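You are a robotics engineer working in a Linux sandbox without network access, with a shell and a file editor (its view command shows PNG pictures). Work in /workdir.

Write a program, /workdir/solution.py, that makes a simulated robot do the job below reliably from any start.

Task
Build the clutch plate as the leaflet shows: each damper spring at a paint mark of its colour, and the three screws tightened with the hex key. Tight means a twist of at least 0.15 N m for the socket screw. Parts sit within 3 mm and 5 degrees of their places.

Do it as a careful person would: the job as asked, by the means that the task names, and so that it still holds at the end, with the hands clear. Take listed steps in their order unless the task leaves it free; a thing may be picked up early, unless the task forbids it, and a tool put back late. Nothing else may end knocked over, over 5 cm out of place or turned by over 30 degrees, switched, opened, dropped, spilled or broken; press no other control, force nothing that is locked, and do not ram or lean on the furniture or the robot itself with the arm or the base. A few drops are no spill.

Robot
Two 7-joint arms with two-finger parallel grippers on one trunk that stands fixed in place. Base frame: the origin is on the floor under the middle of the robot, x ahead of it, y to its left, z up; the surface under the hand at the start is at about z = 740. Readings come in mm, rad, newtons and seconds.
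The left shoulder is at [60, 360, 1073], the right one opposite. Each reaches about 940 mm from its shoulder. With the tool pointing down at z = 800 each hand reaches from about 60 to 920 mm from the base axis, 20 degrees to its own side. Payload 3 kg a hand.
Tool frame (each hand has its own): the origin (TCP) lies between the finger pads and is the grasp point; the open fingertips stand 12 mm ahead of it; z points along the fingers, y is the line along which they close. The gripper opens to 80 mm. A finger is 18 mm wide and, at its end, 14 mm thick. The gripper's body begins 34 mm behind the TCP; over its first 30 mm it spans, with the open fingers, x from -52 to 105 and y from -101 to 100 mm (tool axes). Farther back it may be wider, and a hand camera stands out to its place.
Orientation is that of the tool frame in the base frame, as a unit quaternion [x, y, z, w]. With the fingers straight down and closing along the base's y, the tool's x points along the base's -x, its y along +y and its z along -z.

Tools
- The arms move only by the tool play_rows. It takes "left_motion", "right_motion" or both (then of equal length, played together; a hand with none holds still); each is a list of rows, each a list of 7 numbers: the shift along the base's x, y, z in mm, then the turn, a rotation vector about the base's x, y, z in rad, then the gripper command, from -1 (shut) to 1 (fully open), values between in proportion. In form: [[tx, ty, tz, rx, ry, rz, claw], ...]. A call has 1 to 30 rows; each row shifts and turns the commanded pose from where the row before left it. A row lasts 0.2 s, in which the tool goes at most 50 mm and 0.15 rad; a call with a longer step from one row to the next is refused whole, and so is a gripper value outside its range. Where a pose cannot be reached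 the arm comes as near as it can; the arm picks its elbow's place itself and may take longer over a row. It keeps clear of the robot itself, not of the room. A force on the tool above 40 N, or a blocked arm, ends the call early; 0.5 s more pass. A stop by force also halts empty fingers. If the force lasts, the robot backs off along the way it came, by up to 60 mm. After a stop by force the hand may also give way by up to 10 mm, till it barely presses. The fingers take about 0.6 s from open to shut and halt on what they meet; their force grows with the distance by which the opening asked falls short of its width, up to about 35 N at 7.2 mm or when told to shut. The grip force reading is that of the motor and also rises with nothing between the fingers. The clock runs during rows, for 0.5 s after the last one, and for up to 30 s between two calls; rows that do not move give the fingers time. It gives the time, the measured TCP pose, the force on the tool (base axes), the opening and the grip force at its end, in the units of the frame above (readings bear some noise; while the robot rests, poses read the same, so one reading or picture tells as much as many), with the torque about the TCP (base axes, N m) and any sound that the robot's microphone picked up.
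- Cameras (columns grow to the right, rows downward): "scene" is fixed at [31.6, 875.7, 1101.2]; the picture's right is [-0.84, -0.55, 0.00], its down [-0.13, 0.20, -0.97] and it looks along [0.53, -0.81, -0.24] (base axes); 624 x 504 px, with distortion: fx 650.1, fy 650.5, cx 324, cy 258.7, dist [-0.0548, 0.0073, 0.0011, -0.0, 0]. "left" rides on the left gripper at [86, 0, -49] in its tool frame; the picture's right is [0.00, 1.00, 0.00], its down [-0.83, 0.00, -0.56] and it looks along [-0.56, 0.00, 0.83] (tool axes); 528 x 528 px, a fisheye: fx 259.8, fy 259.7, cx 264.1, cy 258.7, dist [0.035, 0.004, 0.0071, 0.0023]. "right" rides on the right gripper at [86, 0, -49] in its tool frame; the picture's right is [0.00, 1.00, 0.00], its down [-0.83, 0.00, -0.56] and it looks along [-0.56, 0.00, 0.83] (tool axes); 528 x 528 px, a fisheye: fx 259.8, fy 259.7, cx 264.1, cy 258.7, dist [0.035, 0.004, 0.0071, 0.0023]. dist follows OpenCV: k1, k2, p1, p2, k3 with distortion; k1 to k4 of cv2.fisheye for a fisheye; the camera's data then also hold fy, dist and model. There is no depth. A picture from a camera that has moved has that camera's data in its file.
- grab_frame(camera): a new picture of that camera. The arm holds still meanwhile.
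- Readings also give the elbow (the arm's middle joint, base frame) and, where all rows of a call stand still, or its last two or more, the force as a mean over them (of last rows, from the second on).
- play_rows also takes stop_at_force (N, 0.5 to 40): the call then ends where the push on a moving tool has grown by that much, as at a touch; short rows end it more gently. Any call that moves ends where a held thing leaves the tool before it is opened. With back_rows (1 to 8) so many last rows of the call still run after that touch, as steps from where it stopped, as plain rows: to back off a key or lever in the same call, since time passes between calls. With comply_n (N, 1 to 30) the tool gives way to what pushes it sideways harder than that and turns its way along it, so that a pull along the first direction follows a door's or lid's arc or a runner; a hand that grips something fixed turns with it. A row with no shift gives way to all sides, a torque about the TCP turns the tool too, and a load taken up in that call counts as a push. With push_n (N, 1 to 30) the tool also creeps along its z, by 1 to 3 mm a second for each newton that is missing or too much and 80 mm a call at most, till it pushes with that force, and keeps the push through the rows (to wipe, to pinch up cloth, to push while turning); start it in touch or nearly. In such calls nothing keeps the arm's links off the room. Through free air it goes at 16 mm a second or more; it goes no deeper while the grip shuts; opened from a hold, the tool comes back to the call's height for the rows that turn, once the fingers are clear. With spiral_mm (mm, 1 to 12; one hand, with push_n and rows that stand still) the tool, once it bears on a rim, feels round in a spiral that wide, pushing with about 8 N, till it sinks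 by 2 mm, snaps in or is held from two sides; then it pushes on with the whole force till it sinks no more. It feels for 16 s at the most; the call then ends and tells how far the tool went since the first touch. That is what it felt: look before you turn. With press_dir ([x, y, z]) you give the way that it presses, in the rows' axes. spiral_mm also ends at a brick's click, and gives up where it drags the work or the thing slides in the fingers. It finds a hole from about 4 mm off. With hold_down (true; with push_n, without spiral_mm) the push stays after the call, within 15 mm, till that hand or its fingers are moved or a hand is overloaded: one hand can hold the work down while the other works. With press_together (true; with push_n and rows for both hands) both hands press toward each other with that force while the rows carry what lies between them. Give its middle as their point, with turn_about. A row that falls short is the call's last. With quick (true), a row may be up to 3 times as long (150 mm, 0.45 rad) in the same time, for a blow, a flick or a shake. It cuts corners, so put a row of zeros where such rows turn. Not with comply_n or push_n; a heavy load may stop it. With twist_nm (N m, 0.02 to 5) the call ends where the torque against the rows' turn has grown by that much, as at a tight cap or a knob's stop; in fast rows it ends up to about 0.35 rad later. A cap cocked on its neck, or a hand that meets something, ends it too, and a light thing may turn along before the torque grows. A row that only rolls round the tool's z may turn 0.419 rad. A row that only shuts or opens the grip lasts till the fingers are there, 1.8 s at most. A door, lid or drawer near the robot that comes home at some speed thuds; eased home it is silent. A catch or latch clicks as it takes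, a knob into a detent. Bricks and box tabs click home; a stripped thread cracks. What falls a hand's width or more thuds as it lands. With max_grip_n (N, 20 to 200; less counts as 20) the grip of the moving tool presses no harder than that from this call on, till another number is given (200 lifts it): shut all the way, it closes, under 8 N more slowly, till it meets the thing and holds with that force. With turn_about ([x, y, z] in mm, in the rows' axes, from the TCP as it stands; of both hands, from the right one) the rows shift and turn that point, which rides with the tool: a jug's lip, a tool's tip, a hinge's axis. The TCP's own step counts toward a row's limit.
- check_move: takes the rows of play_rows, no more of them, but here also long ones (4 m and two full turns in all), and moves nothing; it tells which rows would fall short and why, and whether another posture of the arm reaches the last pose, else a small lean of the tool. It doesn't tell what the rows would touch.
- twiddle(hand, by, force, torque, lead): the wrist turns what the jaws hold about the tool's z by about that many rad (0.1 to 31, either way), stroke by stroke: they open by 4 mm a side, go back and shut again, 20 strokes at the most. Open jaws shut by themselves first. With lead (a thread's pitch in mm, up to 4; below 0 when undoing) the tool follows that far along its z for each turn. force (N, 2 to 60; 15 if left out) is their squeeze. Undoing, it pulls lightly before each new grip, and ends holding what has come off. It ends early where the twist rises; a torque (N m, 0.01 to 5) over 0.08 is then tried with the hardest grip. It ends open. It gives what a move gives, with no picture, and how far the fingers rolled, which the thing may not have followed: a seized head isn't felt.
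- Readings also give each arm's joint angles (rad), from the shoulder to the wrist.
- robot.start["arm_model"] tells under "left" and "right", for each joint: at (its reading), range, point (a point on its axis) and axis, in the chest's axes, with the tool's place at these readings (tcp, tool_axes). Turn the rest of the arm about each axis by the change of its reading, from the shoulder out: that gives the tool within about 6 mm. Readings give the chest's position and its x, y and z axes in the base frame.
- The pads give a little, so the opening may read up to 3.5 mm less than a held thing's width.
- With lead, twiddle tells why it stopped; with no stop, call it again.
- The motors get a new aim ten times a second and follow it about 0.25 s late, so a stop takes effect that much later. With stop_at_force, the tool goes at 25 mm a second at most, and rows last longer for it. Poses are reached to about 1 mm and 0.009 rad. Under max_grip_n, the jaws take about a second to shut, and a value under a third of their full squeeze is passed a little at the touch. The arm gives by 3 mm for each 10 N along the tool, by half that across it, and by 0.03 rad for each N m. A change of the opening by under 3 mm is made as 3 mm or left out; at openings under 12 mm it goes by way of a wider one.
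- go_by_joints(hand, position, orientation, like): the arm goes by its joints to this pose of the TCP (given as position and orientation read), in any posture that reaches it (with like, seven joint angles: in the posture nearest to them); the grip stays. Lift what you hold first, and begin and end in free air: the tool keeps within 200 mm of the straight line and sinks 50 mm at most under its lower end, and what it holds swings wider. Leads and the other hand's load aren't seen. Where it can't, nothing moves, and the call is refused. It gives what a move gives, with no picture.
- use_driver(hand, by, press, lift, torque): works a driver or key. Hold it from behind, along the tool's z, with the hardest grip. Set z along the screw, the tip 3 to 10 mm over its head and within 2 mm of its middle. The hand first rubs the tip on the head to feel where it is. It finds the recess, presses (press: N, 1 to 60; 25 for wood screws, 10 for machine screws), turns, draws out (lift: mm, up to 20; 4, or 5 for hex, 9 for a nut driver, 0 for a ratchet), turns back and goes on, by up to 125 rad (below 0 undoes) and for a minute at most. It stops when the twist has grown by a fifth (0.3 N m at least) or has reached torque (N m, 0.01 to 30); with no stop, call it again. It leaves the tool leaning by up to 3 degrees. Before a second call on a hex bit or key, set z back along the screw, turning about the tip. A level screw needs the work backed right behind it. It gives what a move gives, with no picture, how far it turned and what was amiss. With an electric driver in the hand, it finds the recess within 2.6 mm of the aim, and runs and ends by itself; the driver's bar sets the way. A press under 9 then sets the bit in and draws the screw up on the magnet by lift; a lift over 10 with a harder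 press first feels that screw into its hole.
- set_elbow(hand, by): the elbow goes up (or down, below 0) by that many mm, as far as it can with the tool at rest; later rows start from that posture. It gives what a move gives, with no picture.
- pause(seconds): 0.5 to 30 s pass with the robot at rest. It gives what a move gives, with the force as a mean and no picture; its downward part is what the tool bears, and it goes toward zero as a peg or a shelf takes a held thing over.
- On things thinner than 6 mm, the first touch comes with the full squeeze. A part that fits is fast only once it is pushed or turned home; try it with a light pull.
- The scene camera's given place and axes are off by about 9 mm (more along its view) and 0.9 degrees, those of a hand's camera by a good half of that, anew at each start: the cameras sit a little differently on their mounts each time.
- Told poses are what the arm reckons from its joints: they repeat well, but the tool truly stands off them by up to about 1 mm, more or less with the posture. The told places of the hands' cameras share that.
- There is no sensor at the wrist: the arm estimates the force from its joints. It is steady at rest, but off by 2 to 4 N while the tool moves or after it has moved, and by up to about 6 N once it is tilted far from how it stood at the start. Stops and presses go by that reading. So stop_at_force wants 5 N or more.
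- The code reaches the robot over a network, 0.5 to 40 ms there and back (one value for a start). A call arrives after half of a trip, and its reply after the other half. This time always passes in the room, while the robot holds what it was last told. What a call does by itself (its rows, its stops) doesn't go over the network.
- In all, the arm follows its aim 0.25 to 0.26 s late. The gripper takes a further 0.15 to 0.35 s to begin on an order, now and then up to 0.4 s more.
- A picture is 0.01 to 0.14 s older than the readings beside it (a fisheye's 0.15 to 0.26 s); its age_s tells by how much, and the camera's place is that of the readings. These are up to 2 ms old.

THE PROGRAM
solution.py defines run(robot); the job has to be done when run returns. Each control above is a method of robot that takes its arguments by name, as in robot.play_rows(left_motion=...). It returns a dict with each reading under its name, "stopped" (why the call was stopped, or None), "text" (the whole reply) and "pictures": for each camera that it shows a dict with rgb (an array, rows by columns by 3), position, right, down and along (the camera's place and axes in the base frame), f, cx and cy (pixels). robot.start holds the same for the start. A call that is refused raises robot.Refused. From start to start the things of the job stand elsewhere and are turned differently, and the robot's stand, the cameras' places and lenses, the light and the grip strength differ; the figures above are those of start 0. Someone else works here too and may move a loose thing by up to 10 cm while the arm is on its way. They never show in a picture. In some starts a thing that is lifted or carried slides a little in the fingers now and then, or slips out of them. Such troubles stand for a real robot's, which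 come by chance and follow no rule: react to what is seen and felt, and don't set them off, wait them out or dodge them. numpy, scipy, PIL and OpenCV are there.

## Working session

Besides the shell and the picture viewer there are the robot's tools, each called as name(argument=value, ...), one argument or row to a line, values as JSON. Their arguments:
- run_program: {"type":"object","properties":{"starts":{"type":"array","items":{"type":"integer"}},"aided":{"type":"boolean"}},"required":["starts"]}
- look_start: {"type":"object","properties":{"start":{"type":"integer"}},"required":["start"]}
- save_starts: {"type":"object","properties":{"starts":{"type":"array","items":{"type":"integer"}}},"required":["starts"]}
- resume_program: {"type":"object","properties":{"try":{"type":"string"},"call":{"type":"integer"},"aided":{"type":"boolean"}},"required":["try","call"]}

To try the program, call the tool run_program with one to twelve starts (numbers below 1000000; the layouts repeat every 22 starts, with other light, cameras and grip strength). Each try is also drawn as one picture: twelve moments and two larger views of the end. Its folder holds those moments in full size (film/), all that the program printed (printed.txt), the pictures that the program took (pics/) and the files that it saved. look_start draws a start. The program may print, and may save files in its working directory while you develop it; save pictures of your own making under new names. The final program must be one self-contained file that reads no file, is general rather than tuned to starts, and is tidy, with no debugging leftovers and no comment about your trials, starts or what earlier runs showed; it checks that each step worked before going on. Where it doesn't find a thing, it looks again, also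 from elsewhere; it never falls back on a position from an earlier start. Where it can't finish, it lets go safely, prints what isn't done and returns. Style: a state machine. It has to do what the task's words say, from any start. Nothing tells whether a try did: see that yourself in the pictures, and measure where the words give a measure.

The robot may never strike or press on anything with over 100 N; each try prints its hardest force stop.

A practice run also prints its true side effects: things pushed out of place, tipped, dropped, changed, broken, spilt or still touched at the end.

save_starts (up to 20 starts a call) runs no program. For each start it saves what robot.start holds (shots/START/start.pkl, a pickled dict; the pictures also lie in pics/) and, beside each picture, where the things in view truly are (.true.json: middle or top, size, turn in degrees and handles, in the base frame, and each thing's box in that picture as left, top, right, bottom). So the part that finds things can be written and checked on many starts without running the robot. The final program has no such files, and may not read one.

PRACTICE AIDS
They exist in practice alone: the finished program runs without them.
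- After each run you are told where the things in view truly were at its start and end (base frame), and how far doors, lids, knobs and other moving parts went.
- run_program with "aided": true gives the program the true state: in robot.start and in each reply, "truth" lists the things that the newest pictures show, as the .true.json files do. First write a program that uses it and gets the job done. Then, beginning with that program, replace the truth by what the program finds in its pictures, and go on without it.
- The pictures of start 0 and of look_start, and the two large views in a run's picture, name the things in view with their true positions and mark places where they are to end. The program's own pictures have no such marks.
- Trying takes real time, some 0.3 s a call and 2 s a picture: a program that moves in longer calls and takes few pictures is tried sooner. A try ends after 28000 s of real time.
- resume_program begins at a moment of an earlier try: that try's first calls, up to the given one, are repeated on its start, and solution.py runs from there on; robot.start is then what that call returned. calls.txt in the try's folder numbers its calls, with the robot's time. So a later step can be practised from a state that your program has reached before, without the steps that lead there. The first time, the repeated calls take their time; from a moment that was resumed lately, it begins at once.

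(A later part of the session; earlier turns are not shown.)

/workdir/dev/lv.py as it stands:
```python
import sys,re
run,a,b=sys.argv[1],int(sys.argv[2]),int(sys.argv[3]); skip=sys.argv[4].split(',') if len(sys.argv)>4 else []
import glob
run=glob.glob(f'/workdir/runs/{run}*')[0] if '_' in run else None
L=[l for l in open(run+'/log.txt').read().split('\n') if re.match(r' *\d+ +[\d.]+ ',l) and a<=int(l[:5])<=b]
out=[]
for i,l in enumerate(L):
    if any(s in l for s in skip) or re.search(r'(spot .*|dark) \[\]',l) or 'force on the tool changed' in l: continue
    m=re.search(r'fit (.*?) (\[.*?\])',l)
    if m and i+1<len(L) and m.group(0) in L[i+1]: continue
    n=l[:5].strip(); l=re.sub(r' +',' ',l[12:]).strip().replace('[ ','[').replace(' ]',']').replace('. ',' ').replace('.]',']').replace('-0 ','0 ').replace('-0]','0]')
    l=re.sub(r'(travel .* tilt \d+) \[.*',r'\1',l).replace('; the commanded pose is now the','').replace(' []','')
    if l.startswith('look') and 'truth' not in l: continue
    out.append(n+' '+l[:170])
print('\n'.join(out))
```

```bash
cd /workdir; cat src/a_head.py src/d_parts.py src/e_room.py
```

```text
"""Builds the clutch plate: washer, hub, springs, washer, preload ring, cover and three screws.

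Lengths are in mm and angles in rad. A pose is a 4 x 4 matrix in the base frame. Places on the
assembly board are given from the middle of the clutch disc's top face."""

from collections import namedtuple
from contextlib import suppress
from functools import lru_cache
from itertools import product, takewhile

import cv2
import numpy as np
from numpy.lib.stride_tricks import sliding_window_view
from scipy import ndimage
from scipy.optimize import least_squares
from scipy.spatial.transform import Rotation

X, Y, Z = np.eye(3)


class Trouble(Exception):
    """A step did not work."""


class Missed(Trouble):
    """A thing was not seen or cannot be reached; nothing has been touched."""


# ---------------------------------------------------------------- geometry

def frame(position=(0, 0, 0), turn=(0, 0, 0)):
    """Pose from a position and a rotation vector."""
    pose = np.eye(4)
    pose[:3, :3] = cv2.Rodrigues(np.array(turn, float))[0]
    pose[:3, 3] = position
    return pose


def inverse(pose):
    return np.linalg.inv(pose)


def carry(pose, points):
    return np.asarray(points) @ pose[:3, :3].T + pose[:3, 3]


def place_of(pose):
    return pose[..., :3, 3]


def rotation_of(pose):
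    return Rotation.from_matrix(pose[:3, :3]).as_rotvec()


def shifted(pose, shift):
    return frame(shift) @ pose


def raised(pose, level):
    return shifted(pose, max(0, level - pose[2, 3]) * Z)


def spun(pose, angle, point):
    """The pose turned about the upright through a point."""
    return frame(point, angle * Z) @ frame(-point) @ pose


def attitude(yaw, rise):
    """Pose whose x axis has this heading and rises by this angle."""
    return frame(turn=yaw * Z) @ frame(turn=-rise * Y)


def slant_of(tool):
    """How far the fingers are from pointing straight down."""
    return np.arccos(np.clip(-tool[..., 2, 2], -1, 1))


def hand_pose(position, yaw=0.0, pitch=0.0, roll=0.0):
    """Tool pose with the fingers down; at yaw 0 the camera is on the robot's side."""
    return frame(position, yaw * Z) @ frame(turn=pitch * Y) @ frame(turn=roll * X) @ frame(turn=np.pi * Y)


def dot(a, b):
    return (a * b).sum(-1)


def length(vector):
    return np.linalg.norm(vector, axis=-1)


def unit(vector):
    return vector / (length(vector)[..., None] + 1e-12)


def heading(angle):
    angle = np.asarray(angle, float)
    return np.stack([np.cos(angle), np.sin(angle), 0 * angle], -1)


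def bearing(vector):
    return np.arctan2(vector[1], vector[0])


def wrapped(angle, period=2 * np.pi):
    return (angle + period / 2) % period - period / 2


def round_the_clock(count):
    return np.arange(count) * 2 * np.pi / count


def apart(a, b):
    """Level distance between two poses."""
    return length((place_of(a) - place_of(b))[..., :2])


def turn_between(a, b):
    return np.arccos(np.clip(((a * b)[..., :3, :3].sum((-1, -2)) - 1) / 2, -1, 1))


# ---------------------------------------------------------------- the parts and the leaflet's steps

COVER_LEVEL, FACING_LEVEL, DISC_LEVEL, BOARD_LEVEL, TABLE_LEVEL = 794.8, 780.3, 778.3, 752.3, 740.3
DISC_RADIUS, FACING_RADIUS = 140, 117.5
SPARE_PLACES = [(x, side * y) for x in (-18, 35, 90) for y in (210, 290) for side in (-1, 1)]
KEY_STAND = (-144, -350)
LEAD = 1.25

# rest: height of the origin over what the part lies on. alike: turns that leave the part the same.
# entry: lift from which it is lowered onto its seat. drop: least lift at which it is let go.
# leeway: how early it may touch down on its seat, having slid in the jaws.
# pat: the jaws' opening for a pat on the seated part, and the height of its top there over the origin.
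# tolerance: how far any point of the seated part may lie from its place.
Kind = namedtuple('Kind', 'name shape side rest holds alike entry drop leeway pat tolerance', defaults=[None, 3.2])
# A way to hold a part: the hand's pose in the part's frame, and the jaws before and in the grip, give or take.
# plunge: how much deeper the fingertips go if nothing stops them. A hold that gives over 3 only serves to move the part.
Hold = namedtuple('Hold', 'cost pose opening width give plunge', defaults=[2.5, 0])
Part = namedtuple('Part', 'kind pose hold', defaults=[None])


def spins(count, axis=Z):
    return np.array([frame(turn=angle * axis) for angle in round_the_clock(count)])


def ring(name, shape):
    thickness = shape.thickness
    holds = [Hold(cost + 8 * abs(pitch), hand_pose((gap - thickness) * Z, 0, pitch) @ frame(-12 * Z), 68, 57.1, plunge=1.8)
             for cost, gap in ((0, 0.4), (3, 1.4)) for pitch in (0, 0.1, -0.1, 0.2, -0.2)]
    return Kind(name, shape, 'right', thickness, holds, spins(36), 30, 3, 2.5, (48, 0))


def spring(name, tint):
    """Taken by its ends, a spring lies centred in the jaws. Its sides come next; a jammed one is taken by what sticks up."""
    holds = [Hold(cost + abs(offset) / 2, hand_pose((0, offset, height), np.pi / 2), opening, 34.5)
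             for cost, height, opening in ((0, 15, 48), (4, 16.5, 42)) for offset in (0, -3, 3, -6, 6, -8, 8, -10, 10)]
    holds += [Hold(22, hand_pose(20.3 * Z, np.pi / 2), 42, 34.5, plunge=1.5)]
    holds += [Hold(5 + abs(offset) / 6, hand_pose((offset, 0, 9)), 30, 18.5) for offset in (0, -6, 6)]
    holds += [Hold(7, hand_pose(0 * Z, 0, pitch) @ frame(-10 * Z), 30, 18.5) for pitch in (0.2, -0.2)]
    holds += [Hold(18, hand_pose((offset, 0, 15.5)), 25, 18.5, plunge=3) for offset in (0, -6, 6)]
    holds += [Hold(0, hand_pose(end * X, 0, pitch) @ frame(-10 * Z), 26, 18.5, 4, 2)
              for end in (10, -10, 14, -14) for pitch in (0.25, -0.25, 0.45, -0.45)]
    holds += [Hold(height - 6 + abs(offset) / 4, frame(turn=tilt * Y) @ hand_pose((0, offset, height), np.pi / 2), 46, 36, 4, 4)
              for height in (11, 14) for tilt in (0.2, -0.2, 0.4, -0.4) for offset in (0, -10, 10)]
    rolls = (0, -0.12, 0.12, -0.24, 0.24, -0.4, 0.4, -0.55, 0.55)
    alike = np.vstack([spins(2) @ frame(turn=roll * X) for roll in rolls])
    return Kind(name, Painted(34, 19.4, tint), 'left', 10, holds, alike, 18, 5.5, 2.5, (0, 9.7))


def boss_holds(height, width):
    return [Hold(0, hand_pose(height * Z, yaw), width + 14, width) for yaw in np.arange(4) * np.pi / 6]


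def screw_holds():
    """By the head, at these angles to the screw."""
    return [Hold(cost, frame(6 * X, np.radians(angle - 90) * Y) @ frame((offset, 0, -depth)), 22, 12.2)
            for angle in (0, 10, -10, 20, -20, 32, 45, 56, 63, 69, 74)
            for cost, offset, depth in ((0, 0, 7), (0.3, 0, 9.3), (2, 3, 9.3), (2, -3, 9.3), (3, 5.5, 9.3), (3, -5.5, 9.3))]


def pinches(screw, pitch):
    """Rough holds from above that take a screw anyhow as it lies, good enough to carry it to a free place."""
    hull, head, holds = carry(screw, SCREW.shape.hull), carry(screw, 6 * X), []
    for yaw in round_the_clock(36):
        closing = heading(yaw + np.pi / 2)
        across = (hull - head) @ closing
        tips = np.r_[head[:2], hull[:, 2].min() + 1.8] + closing * (across.min() + across.max()) / 2
        skew = abs(np.sin(2 * (yaw - bearing(screw[:3, 0])))) * length(screw[:2, 0])
        pose = inverse(screw) @ hand_pose(tips, yaw, pitch)
        for offset, step in product((0, 2.5, -2.5, 5, -5, 7, -7, 8.5, -8.5), (0, 1.8)):
            lift = max(0, 9 * abs(pitch) - offset * pitch) + step
            holds.append(Hold(6 + offset ** 2 / 12 + skew + lift, pose @ frame((offset, 0, -12 - lift)), 28, 14, 9.5))
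    return holds


def key_holds():
    """By the handle, at slants at which it does not hide the tip from the camera."""
    slants = [0 * Z, *[slant * way for slant in (0.17, 0.28, 0.38) for way in heading(round_the_clock(8))]]
    return [Hold(4 * length(slant), hand_pose(0 * Z, 0, *slant[:2]), 34, 15.2) for slant in slants if slant[0] < 0.13]


def astride(point, reach, yaw, pitch):
    """The hand's pose over a level rod, with the lowest corner of the fingers reaching so far under a point of its axis."""
    return hand_pose(point + (12 * np.cos(pitch) + 9 * np.sin(abs(pitch)) - reach) * Z, yaw, pitch)


def shaft_holds():
    """With the hand leaning over the handle, so that it can stand a fallen key up."""
    return [Hold(6 - reach + along / 20, astride(-along * X, reach, 0, pitch), 16, 5.3)
            for pitch in (0.45, 0.6, 0.75, 0.88) for along in (38, 46, 54, 62, 70) for reach in (5.3, 4)]


def key_pinches(pitch):
    """Rough holds by the handle or the shaft, good enough to carry a fallen key to a free place."""
    holds = [Hold(abs(offset) / 8 + 4 - reach / 2, astride(offset * Y, reach, yaw, pitch), 24, 15.2, 3.5)
             for offset in (-32, -24, -16, 16, 24, 32) for reach in (7, 4) for yaw in (-np.pi / 2, np.pi / 2)]
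    return holds + [Hold(along / 20 + 8 - reach, astride(-along * X, reach, yaw, pitch), 14, 5.3, 3.5)
                    for along in range(28, 100, 6) for reach in (4.5, 3) for yaw in (0, np.pi)]


WASHER = ring('friction washer', Ring(3, RED, 0.34))
BLUE_RING = ring('preload ring', Ring(2, BLUE, 0.5))
RED_SPRING, YELLOW_SPRING = spring('red spring', RED), spring('yellow spring', YELLOW)
HUB = Kind('hub', Plate(hub_rims(), 6, STEEL, 3, (21.5, 26)), 'left', 6, boss_holds(17, 43), spins(3), 48, 0, 8.5, (50, 0))
COVER = Kind('cover', Plate(cover_rims(), 2.5, STEEL, 3, (26, 11.5)), 'right', 2.5, boss_holds(13.5, 51.9),
             spins(3), 34, 0, 8.5, (58, 0))
SCREW = Kind('screw', Screw((-9.7, 2, 3.8), *SCREW_HEAD.sections), 'right', 10, screw_holds(), spins(36, X), 11, 0, 3.4)
KEY = Kind('hex key', Key(), 'right', KEY_LENGTH, key_holds(), spins(2), 55, 0, 12, tolerance=14)
FALLEN_KEY = Kind('fallen key', FallenKey(), 'right', 8, shaft_holds(), spins(36, X), 38, 2, 8)
KEY_IN_STAND = frame((*KEY_STAND, BOARD_LEVEL + KEY_LENGTH - DISC_LEVEL), np.pi / 2 * Z)


def leaflet(colours):
    """The parts in their order with their seats; colours tells which spring each paint mark asks for."""
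    springs = [Part(kind, frame(WINDOW_RADIUS * heading(angle) + 6 * Z, (angle + np.pi / 2) * Z))
               for kind in (RED_SPRING, YELLOW_SPRING) for angle, mark in zip(SIXTHS, colours) if mark is kind]
    screws = [Part(SCREW, frame(POST_RADIUS * heading(angle) + 22 * Z) @ UPRIGHT) for angle in THIRDS]
    return [Part(WASHER, frame(3 * Z)), Part(HUB, frame(9 * Z)), *springs, Part(WASHER, frame(12 * Z)),
            Part(BLUE_RING, frame(14 * Z)), Part(COVER, frame(16.5 * Z)), *screws, Part(KEY, KEY_IN_STAND)]


def resting(kind, place, turn, level):
    """The pose in which a part, so turned, just touches a surface."""
    return frame((*place[:2], level - carry(turn, kind.shape.hull)[:, 2].min())) @ turn


def stands():
    """Poses of a screw that stands on its tip on the disc's facing."""
    return [(6, resting(SCREW, FACING_RADIUS * heading(angle), UPRIGHT, FACING_LEVEL - DISC_LEVEL))
            for angle in np.radians(np.arange(90, 271, 15))]


def beds(kind):
    """Poses in which a part can be laid on the board. A screw is best left with its head towards the robot.

    The key lies crosswise, where the leaning hand has room behind its handle."""
    if kind is FALLEN_KEY:
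        lies = [(14, (35, y), attitude(side * np.pi / 2, 0)) for y, side in ((-210, 1), (-290, 1), (-290, -1))]
    else:
        lies = [(14 + abs(yaw) + 5 * abs(rise), place, attitude(np.pi + yaw, rise)) for place in SPARE_PLACES
                for yaw in (0, -0.8, 0.8, -1.6, 1.6) for rise in ((0, 0.27, 0.6, -0.45, -0.65) if kind is SCREW else (0,))]
    return [(cost, resting(kind, place, turn, BOARD_LEVEL - DISC_LEVEL)) for cost, place, turn in lies]


# ---------------------------------------------------------------- room to move

BOARD = ((-174, -392), (152, 392))
TABLE_EDGE, WALL = -221, -615
LEAFLET_FOOT = (165, 215)  # the leaflet leans back from somewhere between these lines
PEGS = [(-74, y) for y in (-190, -265, -340)]
CUPS = [(-142, y) for y in (-180, -228, -276)]
FIXTURES = [((0, 0), DISC_RADIUS, DISC_LEVEL), ((0, 0), 15, 824), (KEY_STAND, 11, 785),
            *[(FACING_RADIUS * way[:2], 22.5, FACING_LEVEL) for way in heading(round_the_clock(48))],
            *[(POST_RADIUS * heading(angle)[:2], 7, 791.8) for angle in THIRDS],
            *[(peg, 24, 760.3) for peg in PEGS], *[(peg, 17, 767) for peg in PEGS], *[(cup, 10, 765) for cup in CUPS]]


@lru_cache(maxsize=None)
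def hand_points(opening, closing=0):
    """Points that fill the hand, whose jaws may close by so much.

    They come from boxes in the tool frame: (x from, to, y from, to, z from, to, spacing)."""
    gap = opening / 2
    boxes = [(-half, half, *sorted([side * (gap - closing / 2), side * (gap + thick)]), *span, 3)
             for side in (-1, 1) for half, thick, span in ((9, 14, (-8, 12)), (11, 28, (-34, -8)))]
    boxes += [(-23, 23, -103, 103, -60, -33, 9), (-29, 29, -103, 103, -98, -60, 9), (-33, 33, -105, 105, -150, -98, 11),
              (-54, -28, -27, 27, -92, -50, 9), (28, 80, -9, 9, -108, -68, 9), (76, 116, -16, 16, -92, -52, 9),
              (-46, 46, -46, 46, -260, -105, 13)]
    clouds = []
    for x0, x1, y0, y1, z0, z1, spacing in boxes:
        ticks = [np.linspace(a, b, int((b - a) / step) + 2) for a, b, step in
                 ((x0, x1, spacing), (y0, y1, spacing), (z0, z1, 2 * spacing))]
        clouds.append(np.stack(np.meshgrid(*ticks), -1).reshape(-1, 3))
    return np.vstack(clouds)


def hand_with(load, opening):
    """The hand and its load as points in the tool frame."""
    points = hand_points(round(opening))
    return np.vstack([points, carry(load.pose, load.kind.shape.hull)]) if load else points


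class Room:
    """The heights of all that stands on the table, on a grid of 1 mm round the disc."""

    CORNER, SIZE = np.array([-450, -800]), (1000, 1600)

    def __init__(self, disc):
        self.disc = disc
        self.built, self.loose = [Part(KEY, disc @ KEY_IN_STAND)], []
        self.foot = LEAFLET_FOOT[0]

    def at(self, place, level):
        """A place on the board in the base frame."""
        return np.r_[carry(self.disc, np.r_[place, 0])[:2], level]

    def on_board(self, point):
        """The place on the board of a point in the base frame."""
        return carry(inverse(self.disc), point)[..., :2]

    def holes(self):
        """The poses of a screw that stands in a cup or, not yet turned, in a post."""
        places = [self.at(cup, 763.3) for cup in CUPS] + [self.at(POST_RADIUS * heading(a)[:2], 800.3) for a in THIRDS]
        return [frame(place) @ UPRIGHT for place in places]

    def others(self, pose):
        """The loose parts but for the one at this pose."""
        return [part for part in self.loose if apart(part.pose, pose) > 9]

    def cells(self, points):
        cells = self.on_board(points) - self.CORNER
        return np.clip(cells.round().astype(int), 0, np.array(self.SIZE) - 1)

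    def heights(self, margin=0, parts=()):
        """The map with the fixtures, the built and the given parts. A margin widens them and adds the leaflet."""
        heights = np.full(self.SIZE, TABLE_LEVEL, np.float32)
        (x0, y0), (x1, y1) = np.array(BOARD) + [[-margin], [margin]] - self.CORNER
        heights[x0:x1, y0:y1] = BOARD_LEVEL
        xs, ys = (np.arange(size) + corner for size, corner in zip(self.SIZE, self.CORNER))
        if margin:
            heights[:, np.abs(ys + 15) < 315 + margin] += np.clip(2.4 * (xs - self.foot + margin), 0, 265)[:, None]
        heights[:, ys < WALL + 10 + margin] = 3000
        blocks = [circle(radius, self.at(place, top))[:, :3] for place, radius, top in FIXTURES]
        blocks += [carry(part.pose, block) for part in (*self.built, *parts) for block in part.kind.shape.blocks]
        for block in sorted(blocks, key=lambda block: block[:, 2].max()):
            outline = cv2.convexHull(self.cells(block)[:, ::-1].astype(np.int32))
            cv2.fillConvexPoly(heights, outline, block[:, 2].max())
            cv2.polylines(heights, [outline], True, block[:, 2].max(), max(1, 2 * margin))
        return heights

    def maps(self, parts=(), margins=(8, 4, 2, 1)):
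        """Maps with ever smaller margins, each with a cost for the crowding."""
        return [(self.heights(margin, parts), 4 / margin ** 1.5) for margin in margins]

    def under(self, heights, points):
        cells = self.cells(points)
        return heights[cells[..., 0], cells[..., 1]]

    def headroom(self, heights, points):
        return (points[..., 2] - self.under(heights, points)).min(-1)

    def ground(self, point):
        """The point at the level on which things lie around it."""
        return np.r_[point[:2], np.median(self.under(self.heights(), point + 100 * heading(round_the_clock(24))))]

    def settled(self, part, eye):
        """The part moved along the line of sight to where it rests on what lies under it."""
        heights, pose = self.heights(), part.pose
        for _ in range(2):
            level = np.percentile(self.under(heights, carry(pose, part.kind.shape.hull)), 70)
            pose = along_sight(pose, eye, level + part.kind.rest)
        return Part(part.kind, pose)

    def rests(self, shape, centre, half):
        """The poses in which a flat part may lie in a square: at each place about as low as what is under it allows."""
        leans = np.arange(0.08, np.arctan(46 / shape.radius), 0.08)
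        turns = np.array([frame(), *[frame(turn=lean * way) for lean in leans for way in heading(round_the_clock(12))]])
        heights, hulls = self.heights(), shape.underside @ turns[:, :3, :3].transpose(0, 2, 1)
        ticks = np.linspace(-half, half, int(7 * half / shape.radius) + 1)
        for x, y in product(centre[0] + ticks, centre[1] + ticks):
            levels = -self.headroom(heights, hulls + (x, y, 0))
            for index in np.flatnonzero(levels <= levels.min() + 30 * (1 - turns[levels.argmin(), 2, 2])):
                yield frame((x, y, levels[index])) @ turns[index]

    def surfaces(self, part):
        """The levels on which the lowest point of a part may lie."""
        radius = length(part.kind.shape.hull[:, :2]).max() + 6
        around = np.vstack([place_of(part.pose) + r * heading(round_the_clock(24)) for r in (0, radius / 2, radius)])
        levels, counts = np.unique(self.under(self.heights(), around), return_counts=True)
        return levels[counts > 2]

    def seated(self, part):
        """The part moved onto the surface that it all but touches, if there is one."""
        gaps = self.surfaces(part) - carry(part.pose, part.kind.shape.hull)[:, 2].min()
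        gap = min(gaps, key=abs, default=np.inf)
        return Part(part.kind, shifted(part.pose, gap * Z)) if abs(gap) < 2.5 else part

    def way_out(self, part):
        """The shift that draws a part out from under the disc's rim."""
        points = carry(inverse(self.disc) @ part.pose, part.kind.shape.hull)
        depth = DISC_RADIUS + 5 - length(points[points[:, 2] < -9, :2]).min(initial=np.inf)
        return max(depth, 0) * unit((place_of(part.pose) - place_of(self.disc)) * (1, 1, 0))


def along_sight(pose, eye, level):
    sight = place_of(pose) - eye
    return shifted(pose, sight * (level - pose[2, 3]) / sight[2])
```

```bash
cd /workdir; cat src/f_arm.py; cat dev/st.py dev/t102.py dev/t103.py dev/mk.sh
```

```text
# ---------------------------------------------------------------- an arm

PARKS = {'left': (400, 470, 1250), 'right': (400, -360, 1370)}
POST_ROOM = 95  # the hand keeps so far from the upright under either shoulder
HEADROOM = 14  # and so high over all that it passes
Choice = namedtuple('Choice', 'cost pose hold part', defaults=[None] * 3)
NO_CHOICE = Choice(np.inf)


def cost_of(choice):
    return choice.cost


class Arm:
    """One arm with its gripper and its camera."""

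    def __init__(self, robot, side):
        self.robot, self.side, self.room = robot, side, None
        model, start = robot.start['arm_model'][side], robot.start
        chest = np.array(start['chest axes']).T
        self.pivots = start['chest position'] + np.array(model['point']) @ chest.T
        self.axes = unit(np.array(model['axis']) @ chest.T)
        self.limits, self.zero = np.array(model['range']), np.array(model['at'])
        self.home = frame(start['chest position'] + chest @ model['tcp'],
                          Rotation.from_matrix(chest @ np.array(model['tool_axes']).T).as_rotvec())
        self.mirror = np.array([model['axis'][0][2], 1] * 4)[:7].round()
        self.slipped = False  # whether the load has left the jaws since it was taken
        self.note(start)
        self.goal, self.opening = self.pose, 80
        self.mount, self.gain = inverse(self.pose) @ told_pose(start['pictures'][side]), 1.0
        self.disc = None  # the disc as this arm sees it
        self.load = None  # the part in the jaws, with its pose in the tool frame
        self.failures = []  # poses that were tried in vain

    def note(self, reply):
        self.stopped = reply.get('stopped')
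        self.slipped |= 'left the tool' in str(self.stopped)
        turn = Rotation.from_quat(reply[self.side + '_orientation']).as_rotvec()
        self.pose = frame(reply[self.side + '_position'], turn)
        self.joints = np.array(reply[self.side + '_joint angles'])
        self.width, self.elbow = reply[self.side + '_width'], np.array(reply[self.side + '_elbow'])

    # ---- kinematics

    def reach(self, joints):
        """The tool's pose at these joint angles."""
        pose = np.eye(4)
        for pivot, axis, angle in zip(self.pivots, self.axes, joints - self.zero):
            pose = pose @ frame(pivot, axis * angle) @ frame(-pivot)
        return pose @ self.home

    def postures(self, pose):
        """Joint angles that give the pose, over the range of the last joint, and how strained each is.

        Only postures with the elbow on top count: those are the ones that the arm keeps by itself."""
        x, y, z, p = pose[:3].T
        q7 = np.linspace(*self.limits[6], 230) * self.mirror[6]
        u = np.outer(np.sin(q7), y) - np.outer(np.cos(q7), x)
        v = p - 207 * z - 88 * u - self.pivots[0]
        with np.errstate(invalid='ignore'):
            q4 = 0.467 + np.arccos((dot(v, v) - 326.6 ** 2 - 392.8 ** 2) / (2 * 326.6 * 392.8))
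            c4, s4 = np.cos(q4), np.sin(q4)
            along = 384 + 316 * c4 + 82.5 * s4
            q6 = np.arctan2(dot(v, u), v @ z) - np.arccos(along / np.hypot(dot(v, u), v @ z))
        a5 = np.outer(np.cos(q6), z) + np.sin(q6)[:, None] * u
        e5 = (v - along[:, None] * a5) / (82.5 * c4 - 82.5 - 316 * s4)[:, None]
        a4, a6 = np.cross(a5, e5), np.cross(u, z)
        a3 = c4[:, None] * a5 - s4[:, None] * e5
        lean = np.where(dot(np.cross(Z, a3), a4) < 0, -1, 1)
        q1 = np.arctan2(lean * a3[:, 1], lean * a3[:, 0])
        q2 = lean * np.arccos(np.clip(a3[:, 2], -1, 1))
        a2 = heading(q1 + np.pi / 2)
        q3 = np.arctan2(dot(np.cross(a2, a4), a3), dot(a2, a4))
        q5 = np.arctan2(dot(np.cross(a4, a6), a5), dot(a4, a6))
        joints = np.c_[q1, q2, q3, q4, q5, q6, q7] * self.mirror
        slack = np.c_[joints - self.limits[:, 0], self.limits[:, 1] - joints, q4 - 0.65, joints[:, 6] + 3.5].min(1)
        elbow = self.pivots[0] + 316 * a3 + 82.5 * np.cross(a4, a3)
        gap = elbow[:, 1] - self.room.at((0, WALL), 0)[1]
        strain = q3 ** 2 + q5 ** 2 + 0.12 / np.maximum(slack, 0.01) + (np.maximum(200 - gap, 0) / 40) ** 2
        wrist = v + self.pivots[0]
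        clear = (gap > 150) & (wrist[:, 2] > np.where(length(wrist - self.room.at(KEY_STAND, 860)) < 130, 940, 880))
        natural = (np.abs(a4[:, 2]) < 0.05) & (np.abs(q3) < 1.2) & (np.abs(q5) < 1.6)
        return joints, np.where((slack > 0.08) & clear & natural, strain, np.inf)

    def strain(self, pose):
        """How hard it is to reach a pose and to rise from it. Near the shoulder the hand must be able to rise far."""
        posts = self.pivots[0][:2] * [[1, 1], [1, -1]]
        if length(carry(pose, hand_points(24))[:, None, :2] - posts).min() < POST_ROOM:
            return np.inf
        near = length(place_of(pose) - self.pivots[0]) < 600
        return max(self.postures(shifted(pose, lift * Z))[1].min() for lift in (0, 45, 140)[:2 + near])

    def points(self):
        return hand_with(self.load, max(self.opening, self.width))

    def choose(self, options, points, maps, limit=np.inf):
        """The cheapest pose that the arm reaches and where these points of the hand have room.

        An option may hold a whole stack of poses."""
        stacks = [np.reshape(option.pose, (-1, 4, 4)) for option in options]
        owners, poses = np.repeat(np.arange(len(options)), list(map(len, stacks))), np.vstack(stacks)
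        costs = np.hstack([option.cost + 4 * slant_of(stack) for option, stack in zip(options, stacks)])
        costs += sum(4 * ((apart(poses, other) < 4) & (turn_between(poses, other) < 0.2)) for other in self.failures)
        hopeful = np.flatnonzero((costs < limit) & (slant_of(poses) < 1.32))
        samples = points[::37] @ poses[hopeful, :3, :3].transpose(0, 2, 1) + place_of(poses[hopeful])[:, None]
        best = NO_CHOICE
        for index in sorted(hopeful[self.room.headroom(maps[-1][0], samples) > 0.2], key=costs.__getitem__):
            pose, cost = poses[index], costs[index]
            if cost >= limit:
                break
            cloud = carry(pose, points)
            cost += next((crowding for heights, crowding in maps if self.room.headroom(heights, cloud) > 0.2), np.inf)
            if cost < limit:
                cost += self.strain(pose)
            if cost < limit:
                best, limit = options[owners[index]]._replace(cost=cost, pose=pose), cost
        return best

    def stroke(self, pose, heights):
        """The widest clockwise turn about the upright through the tool: the pose that it begins in, and its angle."""
        poses, joints = [spun(pose, -angle, place_of(pose)) for angle in round_the_clock(36)], np.full((36, 7), np.nan)
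        for index, turned_pose in enumerate(poses):
            postures, strains = self.postures(turned_pose)
            if self.strain(turned_pose) < 2.5 and self.room.headroom(heights, carry(turned_pose, hand_points(24))) > 0.2:
                joints[index] = postures[strains.argmin()]
        links = (np.abs(np.roll(joints, -1, 0) - joints).max(1) < 0.4) & (np.abs(joints[:, 6]) < 2.6)
        runs = [np.argmin(np.r_[np.roll(links, -index), False]) for index in range(36)]
        return poses[np.argmax(runs)], max(runs) * np.pi / 18

    # ---- motion

    def play(self, rows, **options):
        for first in range(0, len(rows), 30):
            motion = [[*map(float, row), self.opening / 40 - 1] for row in rows[first:first + 30]]
            self.note(self.robot.play_rows(**{self.side + '_motion': motion}, **options))
            if self.stopped:
                self.goal = self.pose
                return False
        return True

    def follow(self, poses, **options):
        """Move through the poses, a row each. Tells whether the move ran to its end."""
        rows = [np.r_[place_of(after) - place_of(before), rotation_of(after @ inverse(before))]
                for before, after in zip([self.goal, *poses], poses)]
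        self.goal = poses[-1]
        done = self.play(rows, **options)
        if 'push_n' in options:
            self.goal = shifted(self.goal, (self.pose[2, 3] - self.goal[2, 3] - 0.3 * options['push_n']) * Z)
        return done

    def slide(self, pose, step=30.0, **options):
        """Move in a straight line."""
        shift, turn = place_of(pose) - place_of(self.goal), rotation_of(pose @ inverse(self.goal))
        count = int(np.ceil(max(length(shift) / step, length(turn) / 0.14, 1)))
        return self.follow([frame(place_of(self.goal) + share * shift, share * turn) @ frame(-place_of(self.goal)) @ self.goal
                            for share in np.arange(1, count + 1) / count], **options)

    def turn(self, angle, point, lead=0.0, step=0.14, **options):
        """Turn clockwise about the upright through a point, sinking by the lead for each full turn."""
        count = int(np.ceil(abs(angle) / step))
        return self.follow([shifted(spun(self.goal, -part, point), -lead * part / (2 * np.pi) * Z)
                            for part in angle * np.arange(1, count + 1) / count], **options)

    def glide(self, pose, step=30.0):
        """Move in a straight line through free air."""
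        if not self.slide(pose, step) or length(place_of(self.pose) - place_of(pose)) > 5:
            raise Trouble(f'the {self.side} arm did not get to its place')

    def feel(self, pose, force=7.0, step=3.0):
        """Move gently till the hand meets something. Returns the way that was left to go."""
        self.slide(pose, step, stop_at_force=force)
        return length(place_of(self.pose) - place_of(pose))

    def lift(self, height, step=15.0):
        self.glide(shifted(self.goal, height * Z), step)

    def wait(self, seconds):
        self.note(self.robot.pause(seconds=seconds))

    def grip(self, opening):
        if opening != self.opening:
            self.opening = opening
            self.play([np.zeros(6)])

    def travel(self, pose):
        """Go to a pose, as low as the things on the way allow.

        A load is carried in slow rows, unless the arm folds up: rows would then swing the elbow out."""
        if apart(pose, self.goal) < 2 and turn_between(pose, self.goal) < 0.05:
            return self.glide(pose, 20)
        if abs(self.joints[2]) > 1.7:
            self.untwist()
        heights = self.room.heights(18, self.room.loose)
        start, end, first, last = self.route(pose, heights)
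        self.failures.append(pose)
        gently = self.load and max(slant_of(start), slant_of(end)) < 0.6 and last[1] > 0.2
        if not gently:
            self.climb(start)
        if gently or not self.swing(end, last):
            self.trace(self.way(start, end, first, last), pose, heights)
            if np.abs(self.joints - last).max() > 0.6 or length(place_of(self.pose) - place_of(self.goal)) > 5:
                self.slide(end, 20)
                self.swing(end, last)
        if length(place_of(self.pose) - place_of(pose)) > 1.5:
            self.glide(pose, 20)
        self.failures.pop()

    def climb(self, pose):
        if pose[2, 3] > self.goal[2, 3] + 1:
            self.glide(pose, 20)

    def raise_elbow(self):
        """Draw the elbow up and away if it has swung towards the wall."""
        if self.elbow[1] < self.room.at((0, WALL), 0)[1] + 130:
            self.note(self.robot.set_elbow(hand=self.side, by=100))

    def untwist(self):
        """Bring a twisted upper arm back to its usual posture, high up where the hand has room to swing."""
        pose = hand_pose((520, PARKS[self.side][1] / 2, 1150))
        postures, strains = self.postures(pose)
        self.slide(raised(self.goal, 1050))
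        self.slide(shifted(self.goal, place_of(pose) - place_of(self.goal)))
        self.swing(pose, postures[strains.argmin()])

    def route(self, pose, heights):
        """The lowest free way by the joints to a pose: its two ends, and the joint angles there."""
        start, first, end, last, points = self.goal, self.joints, None, None, self.points()
        for level in range(780, 1200, 20):
            (starts, early), (ends, late) = (self.postures(raised(each, level)) for each in (self.goal, pose))
            if level > self.goal[2, 3] and early.min() < np.inf:
                start, first = raised(self.goal, level), starts[np.nanargmin(early + length(starts - self.joints) ** 2)]
            if late.min() < np.inf:
                end, last = raised(pose, level), ends[late.argmin()]
            if end is not None and all(self.room.headroom(heights, carry(self.reach(joints), points)) > HEADROOM
                                       for joints in np.linspace(first, last, 16)):
                return start, end, first, last
        self.failures.append(pose)
        raise Missed(f'the {self.side} arm has no free way')

    def swing(self, pose, joints):
        """Go to a pose by the joints. Tells whether the robot found a way."""
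        turn = Rotation.from_matrix(pose[:3, :3]).as_quat()
        try:
            self.note(self.robot.go_by_joints(hand=self.side, position=place_of(pose).tolist(),
                                              orientation=turn.tolist(), like=joints.tolist()))
        except self.robot.Refused:
            return False
        self.goal = self.pose if self.stopped else pose
        if self.stopped:
            raise Trouble(f'the {self.side} arm was stopped on its way')
        return True

    def way(self, start, end, first, last):
        """The poses that the tool goes through between two postures."""
        errors = [inverse(self.reach(joints)) @ pose for joints, pose in ((first, start), (last, end))]
        errors = [np.r_[place_of(error), 100 * rotation_of(error)] for error in errors]
        return np.array([moved(self.reach(joints), error)
                         for joints, error in zip(np.linspace(first, last, 300), np.linspace(*errors, 300))])

    def trace(self, poses, goal, heights):
        """Follow a way in short rows, climbing only where something stands, so that what slips does not fall far."""
        steps = np.maximum(length(np.diff(place_of(poses), axis=0)) / 24, turn_between(poses[1:], poses[:-1]) / 0.12)
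        rows, points = np.r_[0, np.cumsum(steps)], self.points()
        spare = np.minimum([self.room.headroom(heights, carry(pose, points)) - HEADROOM for pose in poses],
                           poses[:, 2, 3] - np.linspace(self.goal[2, 3], goal[2, 3], len(poses)))
        poses[:, 2, 3] -= (spare + 15 * np.abs(rows - rows[:, None])).min(1)
        self.climb(poses[0])
        if not self.follow([*poses[1:][np.diff(rows // 1) > 0], poses[-1]]):
            raise Trouble(f'the {self.side} arm was stopped on its way')

    def park(self):
        self.travel(hand_pose(PARKS[self.side]))

    # ---- sight

    def look(self):
        self.wait(0.5)
        picture = self.robot.grab_frame(camera=self.side)['pictures'][self.side]
        return View(picture, self.pose @ self.mount, self.gain)

    def look_at(self, point, height, yaw=0.0, insist=0.3, slant=0.2, aside=0.0):
        """Take a picture of a point from a height; slant and aside set the camera off, as shares of the height."""
        options = []
        for turn in wrapped(round_the_clock(12)):
            sight = carry(frame(turn=(yaw + turn) * Z), (slant, aside, -1))
            for pitch, roll, _ in [0 * Z, *0.2 * heading(round_the_clock(8)), *0.4 * heading(round_the_clock(8))]:
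                pose = hand_pose(point - height * sight, yaw + turn, pitch, roll) @ frame(-place_of(self.mount))
                askew = np.arccos(min(1, unit(sight) @ (pose @ self.mount)[:3, 2]))
                cost = insist * abs(turn) + 2 * np.hypot(pitch, roll) + 20 * max(0, askew - 0.55)
                options += [Choice(cost + back / 25, shifted(pose, -back * sight)) for back in (0, 50, 120)]
        pose = self.choose(options, self.points(), self.room.maps(self.room.loose, [20])).pose
        if pose is None:
            raise Missed(f'the {self.side} camera cannot be brought there')
        self.travel(pose)
        return self.look()


from rp import *
def job_at(run,call):
    d=pickle.load(open(f'/workdir/runs/{run}/states.pkl','rb'))
    class R: start=d['start']; Refused=KeyError
    j=Job(R); s=d[max(k for k in d if k!='start' and k<=call)]
    K={v.name:v for v in list(globals().values()) if isinstance(v,Kind)}; P=lambda L:[Part(K[n],p,w and Hold(*w)) for n,p,w in L]
    j.room=Room(s['room'][0]); j.room.built,j.room.loose=P(s['room'][1]),P(s['room'][2]); j.todo=P(s['todo']); j.parked=s['parked']; j.arm=j.arms[s['side']]
    vars(j).update(s['extra'])
    for k,a in j.arms.items():
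        a.mount,a.gain,a.disc,a.opening,a.goal,l=s['arms'][k]; a.load=l and P(l)[0]; a.room=j.room; a.note(s['reply'])
    return j
def crop(v,point,half,size=400,parts=()):
    c=v.project(np.array(point,float)); im=np.clip(v.lens['rgb'],0,255).astype(np.uint8); k=size/(2*half)
    M=np.array([[k,0,size/2-k*c[0]],[0,k,size/2-k*c[1]]]); o=cv2.warpAffine(im,M,(size,size),flags=cv2.INTER_CUBIC)
    for shape,pose in parts:
        pts,_=shape.outline(carry(inverse(pose),v.eye))
        for p in v.project(carry(pose,pts)): cv2.circle(o,tuple((k*(p-c)+size/2).round().astype(int)),1,(0,255,0),-1)
    return o
def show(ims,cols=3,name='a'):
    ims=list(ims); ims+=[0*ims[0]]*(-len(ims)%cols)
    __import__('PIL.Image').Image.fromarray(np.vstack([np.hstack(ims[i:i+cols]) for i in range(0,len(ims),cols)])).save(f'/workdir/v/{name}.png')
from st import *
for run,ns in (('030_start305',(794,797,809)),('030_start308',(773,776,788))):
    j=job_at(run,ns[0]); room=j.room
    j.todo.insert(0,Part(FALLEN_KEY,KEY_IN_STAND@UPRIGHT))
    vs=[view(run,n) for n in ns]
    ims=[]
    for v in vs:
        c=room.ground(room.at((-40,-200),0)); f=spot(v,FALLEN_KEY.shape,frame(c+8*Z),210); print([(round(s,2),place_of(p).round()) for s,p in f])
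    parts=j.sight(vs[0],FALLEN_KEY,c,210); t=time.time()
    p=measure(room,parts[0],vs); print(time.time()-t,place_of(p.pose),np.degrees(rotation_of(p.pose)),fit(vs,FALLEN_KEY.shape,p.pose,[1]*6)[1])
    t=time.time(); g=j.grasp(p); print(time.time()-t,g.cost,g.hold and (g.hold.cost,place_of(g.hold.pose),g.hold.give,slant_of(g.pose)))
    ims+=[crop(v,place_of(p.pose)+(0,-40,0),80,480,[(FALLEN_KEY.shape,p.pose)]) for v in vs]
show(ims)
from st import *
from multiprocessing import Pool
CS=[(547,70),(447,-80),(747,-30),(497,70),(697,-80),(497,20),(497,-80),(597,20),(547,-30),(547,20)]
def setup(c):
    j=job_at('030_start305',794); old=j.room.disc; disc=frame((c[0]+.3,c[1],778.3)); push=disc@inverse(old)
    j.room.disc=disc; j.room.built=[p._replace(pose=push@p.pose) for p in j.room.built]; j.room.loose=[]
    for a in j.arms.values(): a.disc=disc; a.goal=hand_pose(j.room.at((-40,-200),950))
    j.todo.insert(0,Part(FALLEN_KEY,KEY_IN_STAND@UPRIGHT)); return j
def one(c):
    j=setup(c); out=[str(c)]
    for place in [p for p in SPARE_PLACES if p[1]<0 and p[0]<60]:
        row=[]
        for yaw in (-1.6,-0.8,0,0.8,1.6):
            pose=j.room.disc@resting(FALLEN_KEY,place,attitude(np.pi+yaw,0.047),BOARD_LEVEL-DISC_LEVEL)
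            if j.room.headroom(j.room.heights(6),carry(pose,FALLEN_KEY.shape.hull))<-1: row.append('   x    '); continue
            g=j.grasp(Part(FALLEN_KEY,pose))
            row.append('  none  ' if g.hold is None else ' rough  ' if g.hold.give>3 else '%4.1f/%2.0f '%(g.cost,np.degrees(slant_of(g.pose))))
        out.append(f'  {place} '.ljust(16)+''.join(row))
    return '\n'.join(out)
if __name__=='__main__':
    with Pool(2) as p: print('\n'.join(p.map(one,CS)))
#!/bin/bash
# mk.sh [extra python]
cd /workdir; cat src/[a-z]_*.py dev/z_debug.py > solution.py; echo "$1" >> solution.py; python3 -c "import solution"
```

```bash
cd /workdir; cat src/c_shapes.py | sed -n 120,233p; python3 dev/lv.py 032_start315 880 960 "pause,grab" | cut -c1-200 | head -80
```

```text
        nearest = min(self.rises, key=lambda other: abs(other - rise))
        return frame(place_of(pose)) @ attitude(bearing(pose[:3, 0]), nearest if abs(nearest - rise) < self.slack else rise)

    def rim(self, x, radius, eye, outward):
        """A circle round the axis: its points, and their normals across the line of sight, on the outward side."""
        points = x * X + radius * self.AROUND
        normals = unit(np.cross(np.cross(X, self.AROUND), eye - points))
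        return np.c_[points, normals * np.sign(dot(normals, outward))[:, None]]

    def outline(self, eye):
        rows = []
        for start, end, radius in self.sections:
            for x, outward in ((start, -1), (end, 1)):
                on_edge = (self.AROUND @ eye > radius) != (outward * (eye[0] - x) > 0)
                rows.append(self.rim(x, radius, eye, self.AROUND + outward * X)[on_edge])
            swing = np.arccos(min(1, radius / length(eye[1:])))
            for way in np.roll(heading(bearing(eye[1:]) + np.array([-swing, swing])), 1, axis=1):
                rows.append(np.r_[radius * way, way] + np.outer(np.arange(start + 1.5, end - 1, 1.5), np.eye(6)[0]))
        points, normals = np.hsplit(np.vstack(rows), 2)
        probes = points + 0.8 * normals
        sight = eye - probes
        seen = np.ones(len(points), bool)
        for start, end, radius in self.sections:
            span = np.sort((np.array([[start], [end]]) - probes[:, 0]) / (sight[:, 0] + 1e-9), axis=0)
            nearest = np.clip(-dot(probes[:, 1:], sight[:, 1:]) / dot(sight[:, 1:], sight[:, 1:]), *span)
            seen &= length(probes[:, 1:] + nearest[:, None] * sight[:, 1:]) > radius
        return points[seen], normals[seen]


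class Screw(Rod):
    """A socket screw, or its head alone; the x axis points from the tip to the head."""

    sure, play = 0.5, (2, 2, 2, 0, 15, 15)
    rises, slack = (np.pi / 2, -np.pi / 2, 0.02, 0.27), 0.1

    def outline(self, eye):
        """The outline with the socket and the neck, where they show."""
        rows, way = [np.hstack(super().outline(eye))], unit(eye)
        if way[0] > 0.4:
            rows.append(self.rim(10, 3.2, eye, self.AROUND)[::2])
        if way[0] < 0.7:
            rows.append(self.rim(2, 6.5, eye, X)[self.AROUND @ unit(way - way[0] * X) > (0.75 if way[0] > 0 else 0.3)])
        return np.hsplit(np.vstack(rows), 2)


class Painted(Rod):
    """A cylinder of a strong colour."""

    contrast, least, sure, folds = 0.06, 0.56, 0.7, 2
    play = (3, 3, 3, 0, 10, 10)
    rises, slack = (0,), 0.06
    leans = [attitude(0, rise) for rise in (0.35, -0.35)]

    def __init__(self, long, wide, tint):
        super().__init__((-long / 2, long / 2, wide / 2))
        self.rims, self.tint = oblong(long, wide), tint

    def sharpness(self, strips):
        return -0.3 * rate(np.clip((hue(strips, self.tint) - 0.25) / 0.35, 0, 1))


class Key(Painted):
    """The hex key by its handle; the shaft hangs from the handle's middle."""

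    def __init__(self):
        super().__init__(80, 16, ORANGE)
        self.hull = np.vstack([self.hull, carry(UPRIGHT, KEY_SHAFT.hull[::7])])


class FallenKey(Painted):
    """The whole key as it lies; the x axis points from the tip to the handle, which lies along y."""

    ACROSS = frame(turn=np.pi / 2 * Z)
    least, sure, play = 0.45, 0.62, (3, 3, 3, 10, 5, 5)
    rises, slack = (0.047,), 0.03
    leans = [attitude(yaw, rise) @ frame(turn=roll * X)
             for yaw in (0, np.pi) for rise in np.arange(-0.35, 0.4, 0.1) for roll in (0, 0.3, -0.3)]

    def __init__(self):
        Rod.__init__(self, *KEY_SHAFT.sections)
        self.rims, self.tint = turned(oblong(80, 16), np.pi / 2), ORANGE
        self.blocks.append(carry(self.ACROSS, KEY_HANDLE.hull))
        self.hull, self.radius = np.vstack(self.blocks), 40

    def sharpness(self, strips):
        return Rod.sharpness(self, strips) + 2 * KEY_HANDLE.sharpness(strips)

    def steadied(self, pose):
        return super().steadied(pose) if abs(pose[2, 1]) < 0.06 else pose

    def outline(self, eye):
        handle = turned(np.hstack(KEY_HANDLE.outline(eye @ self.ACROSS[:3, :3])), np.pi / 2)
        return np.hsplit(np.vstack([np.hstack(Rod.outline(self, eye)), handle]), 2)


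class Shaft(Rod):
    """The key's shaft, of which the hand's camera sees the lower end; the tip counts threefold."""

    sure, play = 0.7, (0, 0, 0, 0, 3, 3)
    leans = [frame(turn=0.06 * ring * np.roll(way, 1)) for ring in range(1, 6) for way in heading(round_the_clock(6 * ring))]

    def outline(self, eye):
        points, normals = super().outline(eye)
        counts = (points[:, 0] < 36 - KEY_LENGTH) + 2 * (points[:, 0] < 1.5 - KEY_LENGTH)
        return points.repeat(counts, 0), normals.repeat(counts, 0)


KEY_SHAFT, KEY_HANDLE = Shaft((0.7 - KEY_LENGTH, -8, 2.85)), Painted(76, 16, ORANGE)
SCREW_HEAD = Screw((2, 9.8, 6.4))
STEEL_ON_STEEL = {'hub': Plate(hub_rims(), 0, None, 3, (21.5, 26)), 'cover': Plate(cover_rims(), 0, None, 3, (26, 20))}
MARKS = Plate([paint_mark(a) for a in SIXTHS], 0, (1, 0, -1), 6, (15, 46))
WINDOWS = Plate([window(a, WINDOW_RADIUS, 16, 36.6) for a in SIXTHS], 0, (1, 0, -1), 6, (15, 46))


880 travel right [572.9 -279.7 1010.1] yaw -30 tilt 0
882 loose
883 travel right [395.3 -310.3 998.1] yaw 0 tilt 0
885 loose
886 travel right [495.6 69.6 1038.1] yaw 0 tilt 0
888 loose
889 travel right [395.5 -30.3 1010.1] yaw 0 tilt 0
891 loose
892 travel right [400 -360 1370] yaw 0 tilt 0
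893 travel left [458.8 274.2 993.4] yaw 0 tilt 0
895 loose
895 TROUBLE no hex key is within reach
895 STATE recover fallen key 2
898 travel left [548.5 74.3 919.4] yaw 0 tilt 0
900 fit MARKS [900] q=0.32 [496.7 70 778.3] d [-0.2 0.2 0] deg [0 0 0.1]
900 STATE find fallen key 2
901 travel left [400 470 1250] yaw 0 tilt 0
902 travel right [413.2 -157.1 1010.1] yaw 0 tilt 0
904 spot fallen key [(0.69, [389.0, -79.0])]
904 loose [([389.0, -79.0, 760.0], 0)]
905 travel right [392.1 -30.7 868.1] yaw 86 tilt 0
907 spot fallen key [(0.7, [389.0, -79.0])]
907 loose [([389.0, -79.0, 760.0], 0)]
908 travel right [460.5 -55.6 818.1] yaw 86 tilt 0
911 travel right [320.9 -45.7 818.1] yaw 86 tilt 0
913 fit fallen key [907, 910, 913] q=0.45 [388.5 -78.7 760.3] d [0.4 0.2 0] deg [0 0 0]
913 fit fallen key [913] q=0.69 [388.1 -79 760.9] d [-0.4 -0.3 0.7] deg [0 0 0]
913 MISSED the fallen key cannot be grasped there
914 travel right [400 -360 1370] yaw 0 tilt 0
915 travel left [450.1 -74.2 851.4] yaw 0 tilt 0
917 spot fallen key [(0.7, [388.0, -79.0])]
917 loose [([388.0, -79.0, 760.0], 0)]
918 travel left [430.1 -144.2 801.4] yaw 0 tilt 0
923 travel left [473.8 -77.5 801.4] yaw -60 tilt 0
925 fit fallen key [917, 920, 925] q=0.61 [388 -78.7 760.3] d [-0.1 -0.2 0] deg [0 0 0]
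925 fit fallen key [925] q=0.67 [388.5 -78.6 760.8] d [0.5 0.2 0.5] deg [0 0 0]
925 MISSED the fallen key cannot be grasped there
927 travel left [400 470 1250] yaw 0 tilt 0
928 travel right [445.5 -170.2 1010.1] yaw 0 tilt 0
930 spot fallen key [(0.68, [389.0, -78.0])]
930 loose [([389.0, -78.0, 760.0], 0)]
931 travel right [573 -279.4 1010.1] yaw -30 tilt 0
933 loose
934 travel right [395.5 -310.2 998.1] yaw 0 tilt 0
936 loose
937 travel right [495.4 69.8 1038.1] yaw 0 tilt 0
939 spot fallen key [(0.67, [391.0, -66.0])]
939 loose [([388.0, -79.0, 760.0], 0)]
940 travel right [395.4 -30.2 1010.1] yaw 0 tilt 0
942 spot fallen key [(0.69, [389.0, -78.0])]
942 loose [([389.0, -78.0, 760.0], 0)]
943 travel right [400 -360 1370] yaw 0 tilt 0
944 travel left [458.5 274.3 993.4] yaw 0 tilt 0
946 loose [([389.0, -78.0, 760.0], 0)]
946 TROUBLE no fallen key is within reach
946 STATE recover hex key 1
949 travel left [548.5 74.3 919.4] yaw 0 tilt 0
951 fit MARKS [951] q=0.28 [496.6 69.5 778.3] d [-0.3 -0.4 0] deg [0 0 -0.1]
951 STATE find hex key 1
952 travel left [400 470 1250] yaw 0 tilt 0
953 travel right [445.5 -170.2 1010.1] yaw 0 tilt 0
955 loose
956 travel right [573 -279.4 1010.1] yaw -30 tilt 0
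958 loose
959 travel right [395.5 -310.2 998.1] yaw 0 tilt 0
```

```bash
cd /workdir; cat dev/rp.py; ls runs/032_start315 runs/032_start315/pics | tail -30; tail -30 runs/032_start315/printed.txt | cut -c1-220
```

```text
from lib import *
from u import load
def looks(run):
    L=pickle.load(open(f'/workdir/runs/{run}/looks.pkl','rb')); return {x[1]:x for x in L if x[0]=='look'}
def view(run,n,cache={}):
    if run not in cache: cache[run]=looks(run)
    _,n,side,tool,mount,gain,disc,ld,truth=cache[run][n]
    v=View(load(sorted((f for f in glob.glob(f'/workdir/runs/{run}/pics/*.png') if not f.split('/')[-1].startswith('000')),key=lambda f:int(f.split('/')[-1].split('_')[0]))[sorted(cache[run]).index(n)]),tool@mount,gain); v.tool,v.disc,v.load,v.truth,v.side=tool,disc,ld,truth,side
    return v
def small(im,w): return cv2.resize(im,(w,w*im.shape[0]//im.shape[1]),interpolation=cv2.INTER_AREA)
def film(run,i=-1): return np.array(__import__('PIL.Image').Image.open(sorted(glob.glob(f'/workdir/runs/{run}/film/*'))[i]).convert('RGB'))
945_right.json
945_right.png
948_right.json
948_right.png
951_right.json
951_right.png
954_right.json
954_right.png
958_left.json
958_left.png
963_left.json
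963_left.png
967_right.json
967_right.png
970_right.json
970_right.png
974_right.json
974_right.png
977_right.json
977_right.png
981_left.json
981_left.png
984_left.json
984_left.png
989_left.json
989_left.png
994_right.json
994_right.png
997_right.json
997_right.png
Not in place: fallen key, hex key. Screws put in but not tightened: 3
t=1775 real=7483 ['287:the yellow spring is no longer rightly in the jaws', '316:the yellow spring is no longer rightly in the jaws', '895:no hex key is within reach', '946:no fallen key is within reach', '971:no hex key
```

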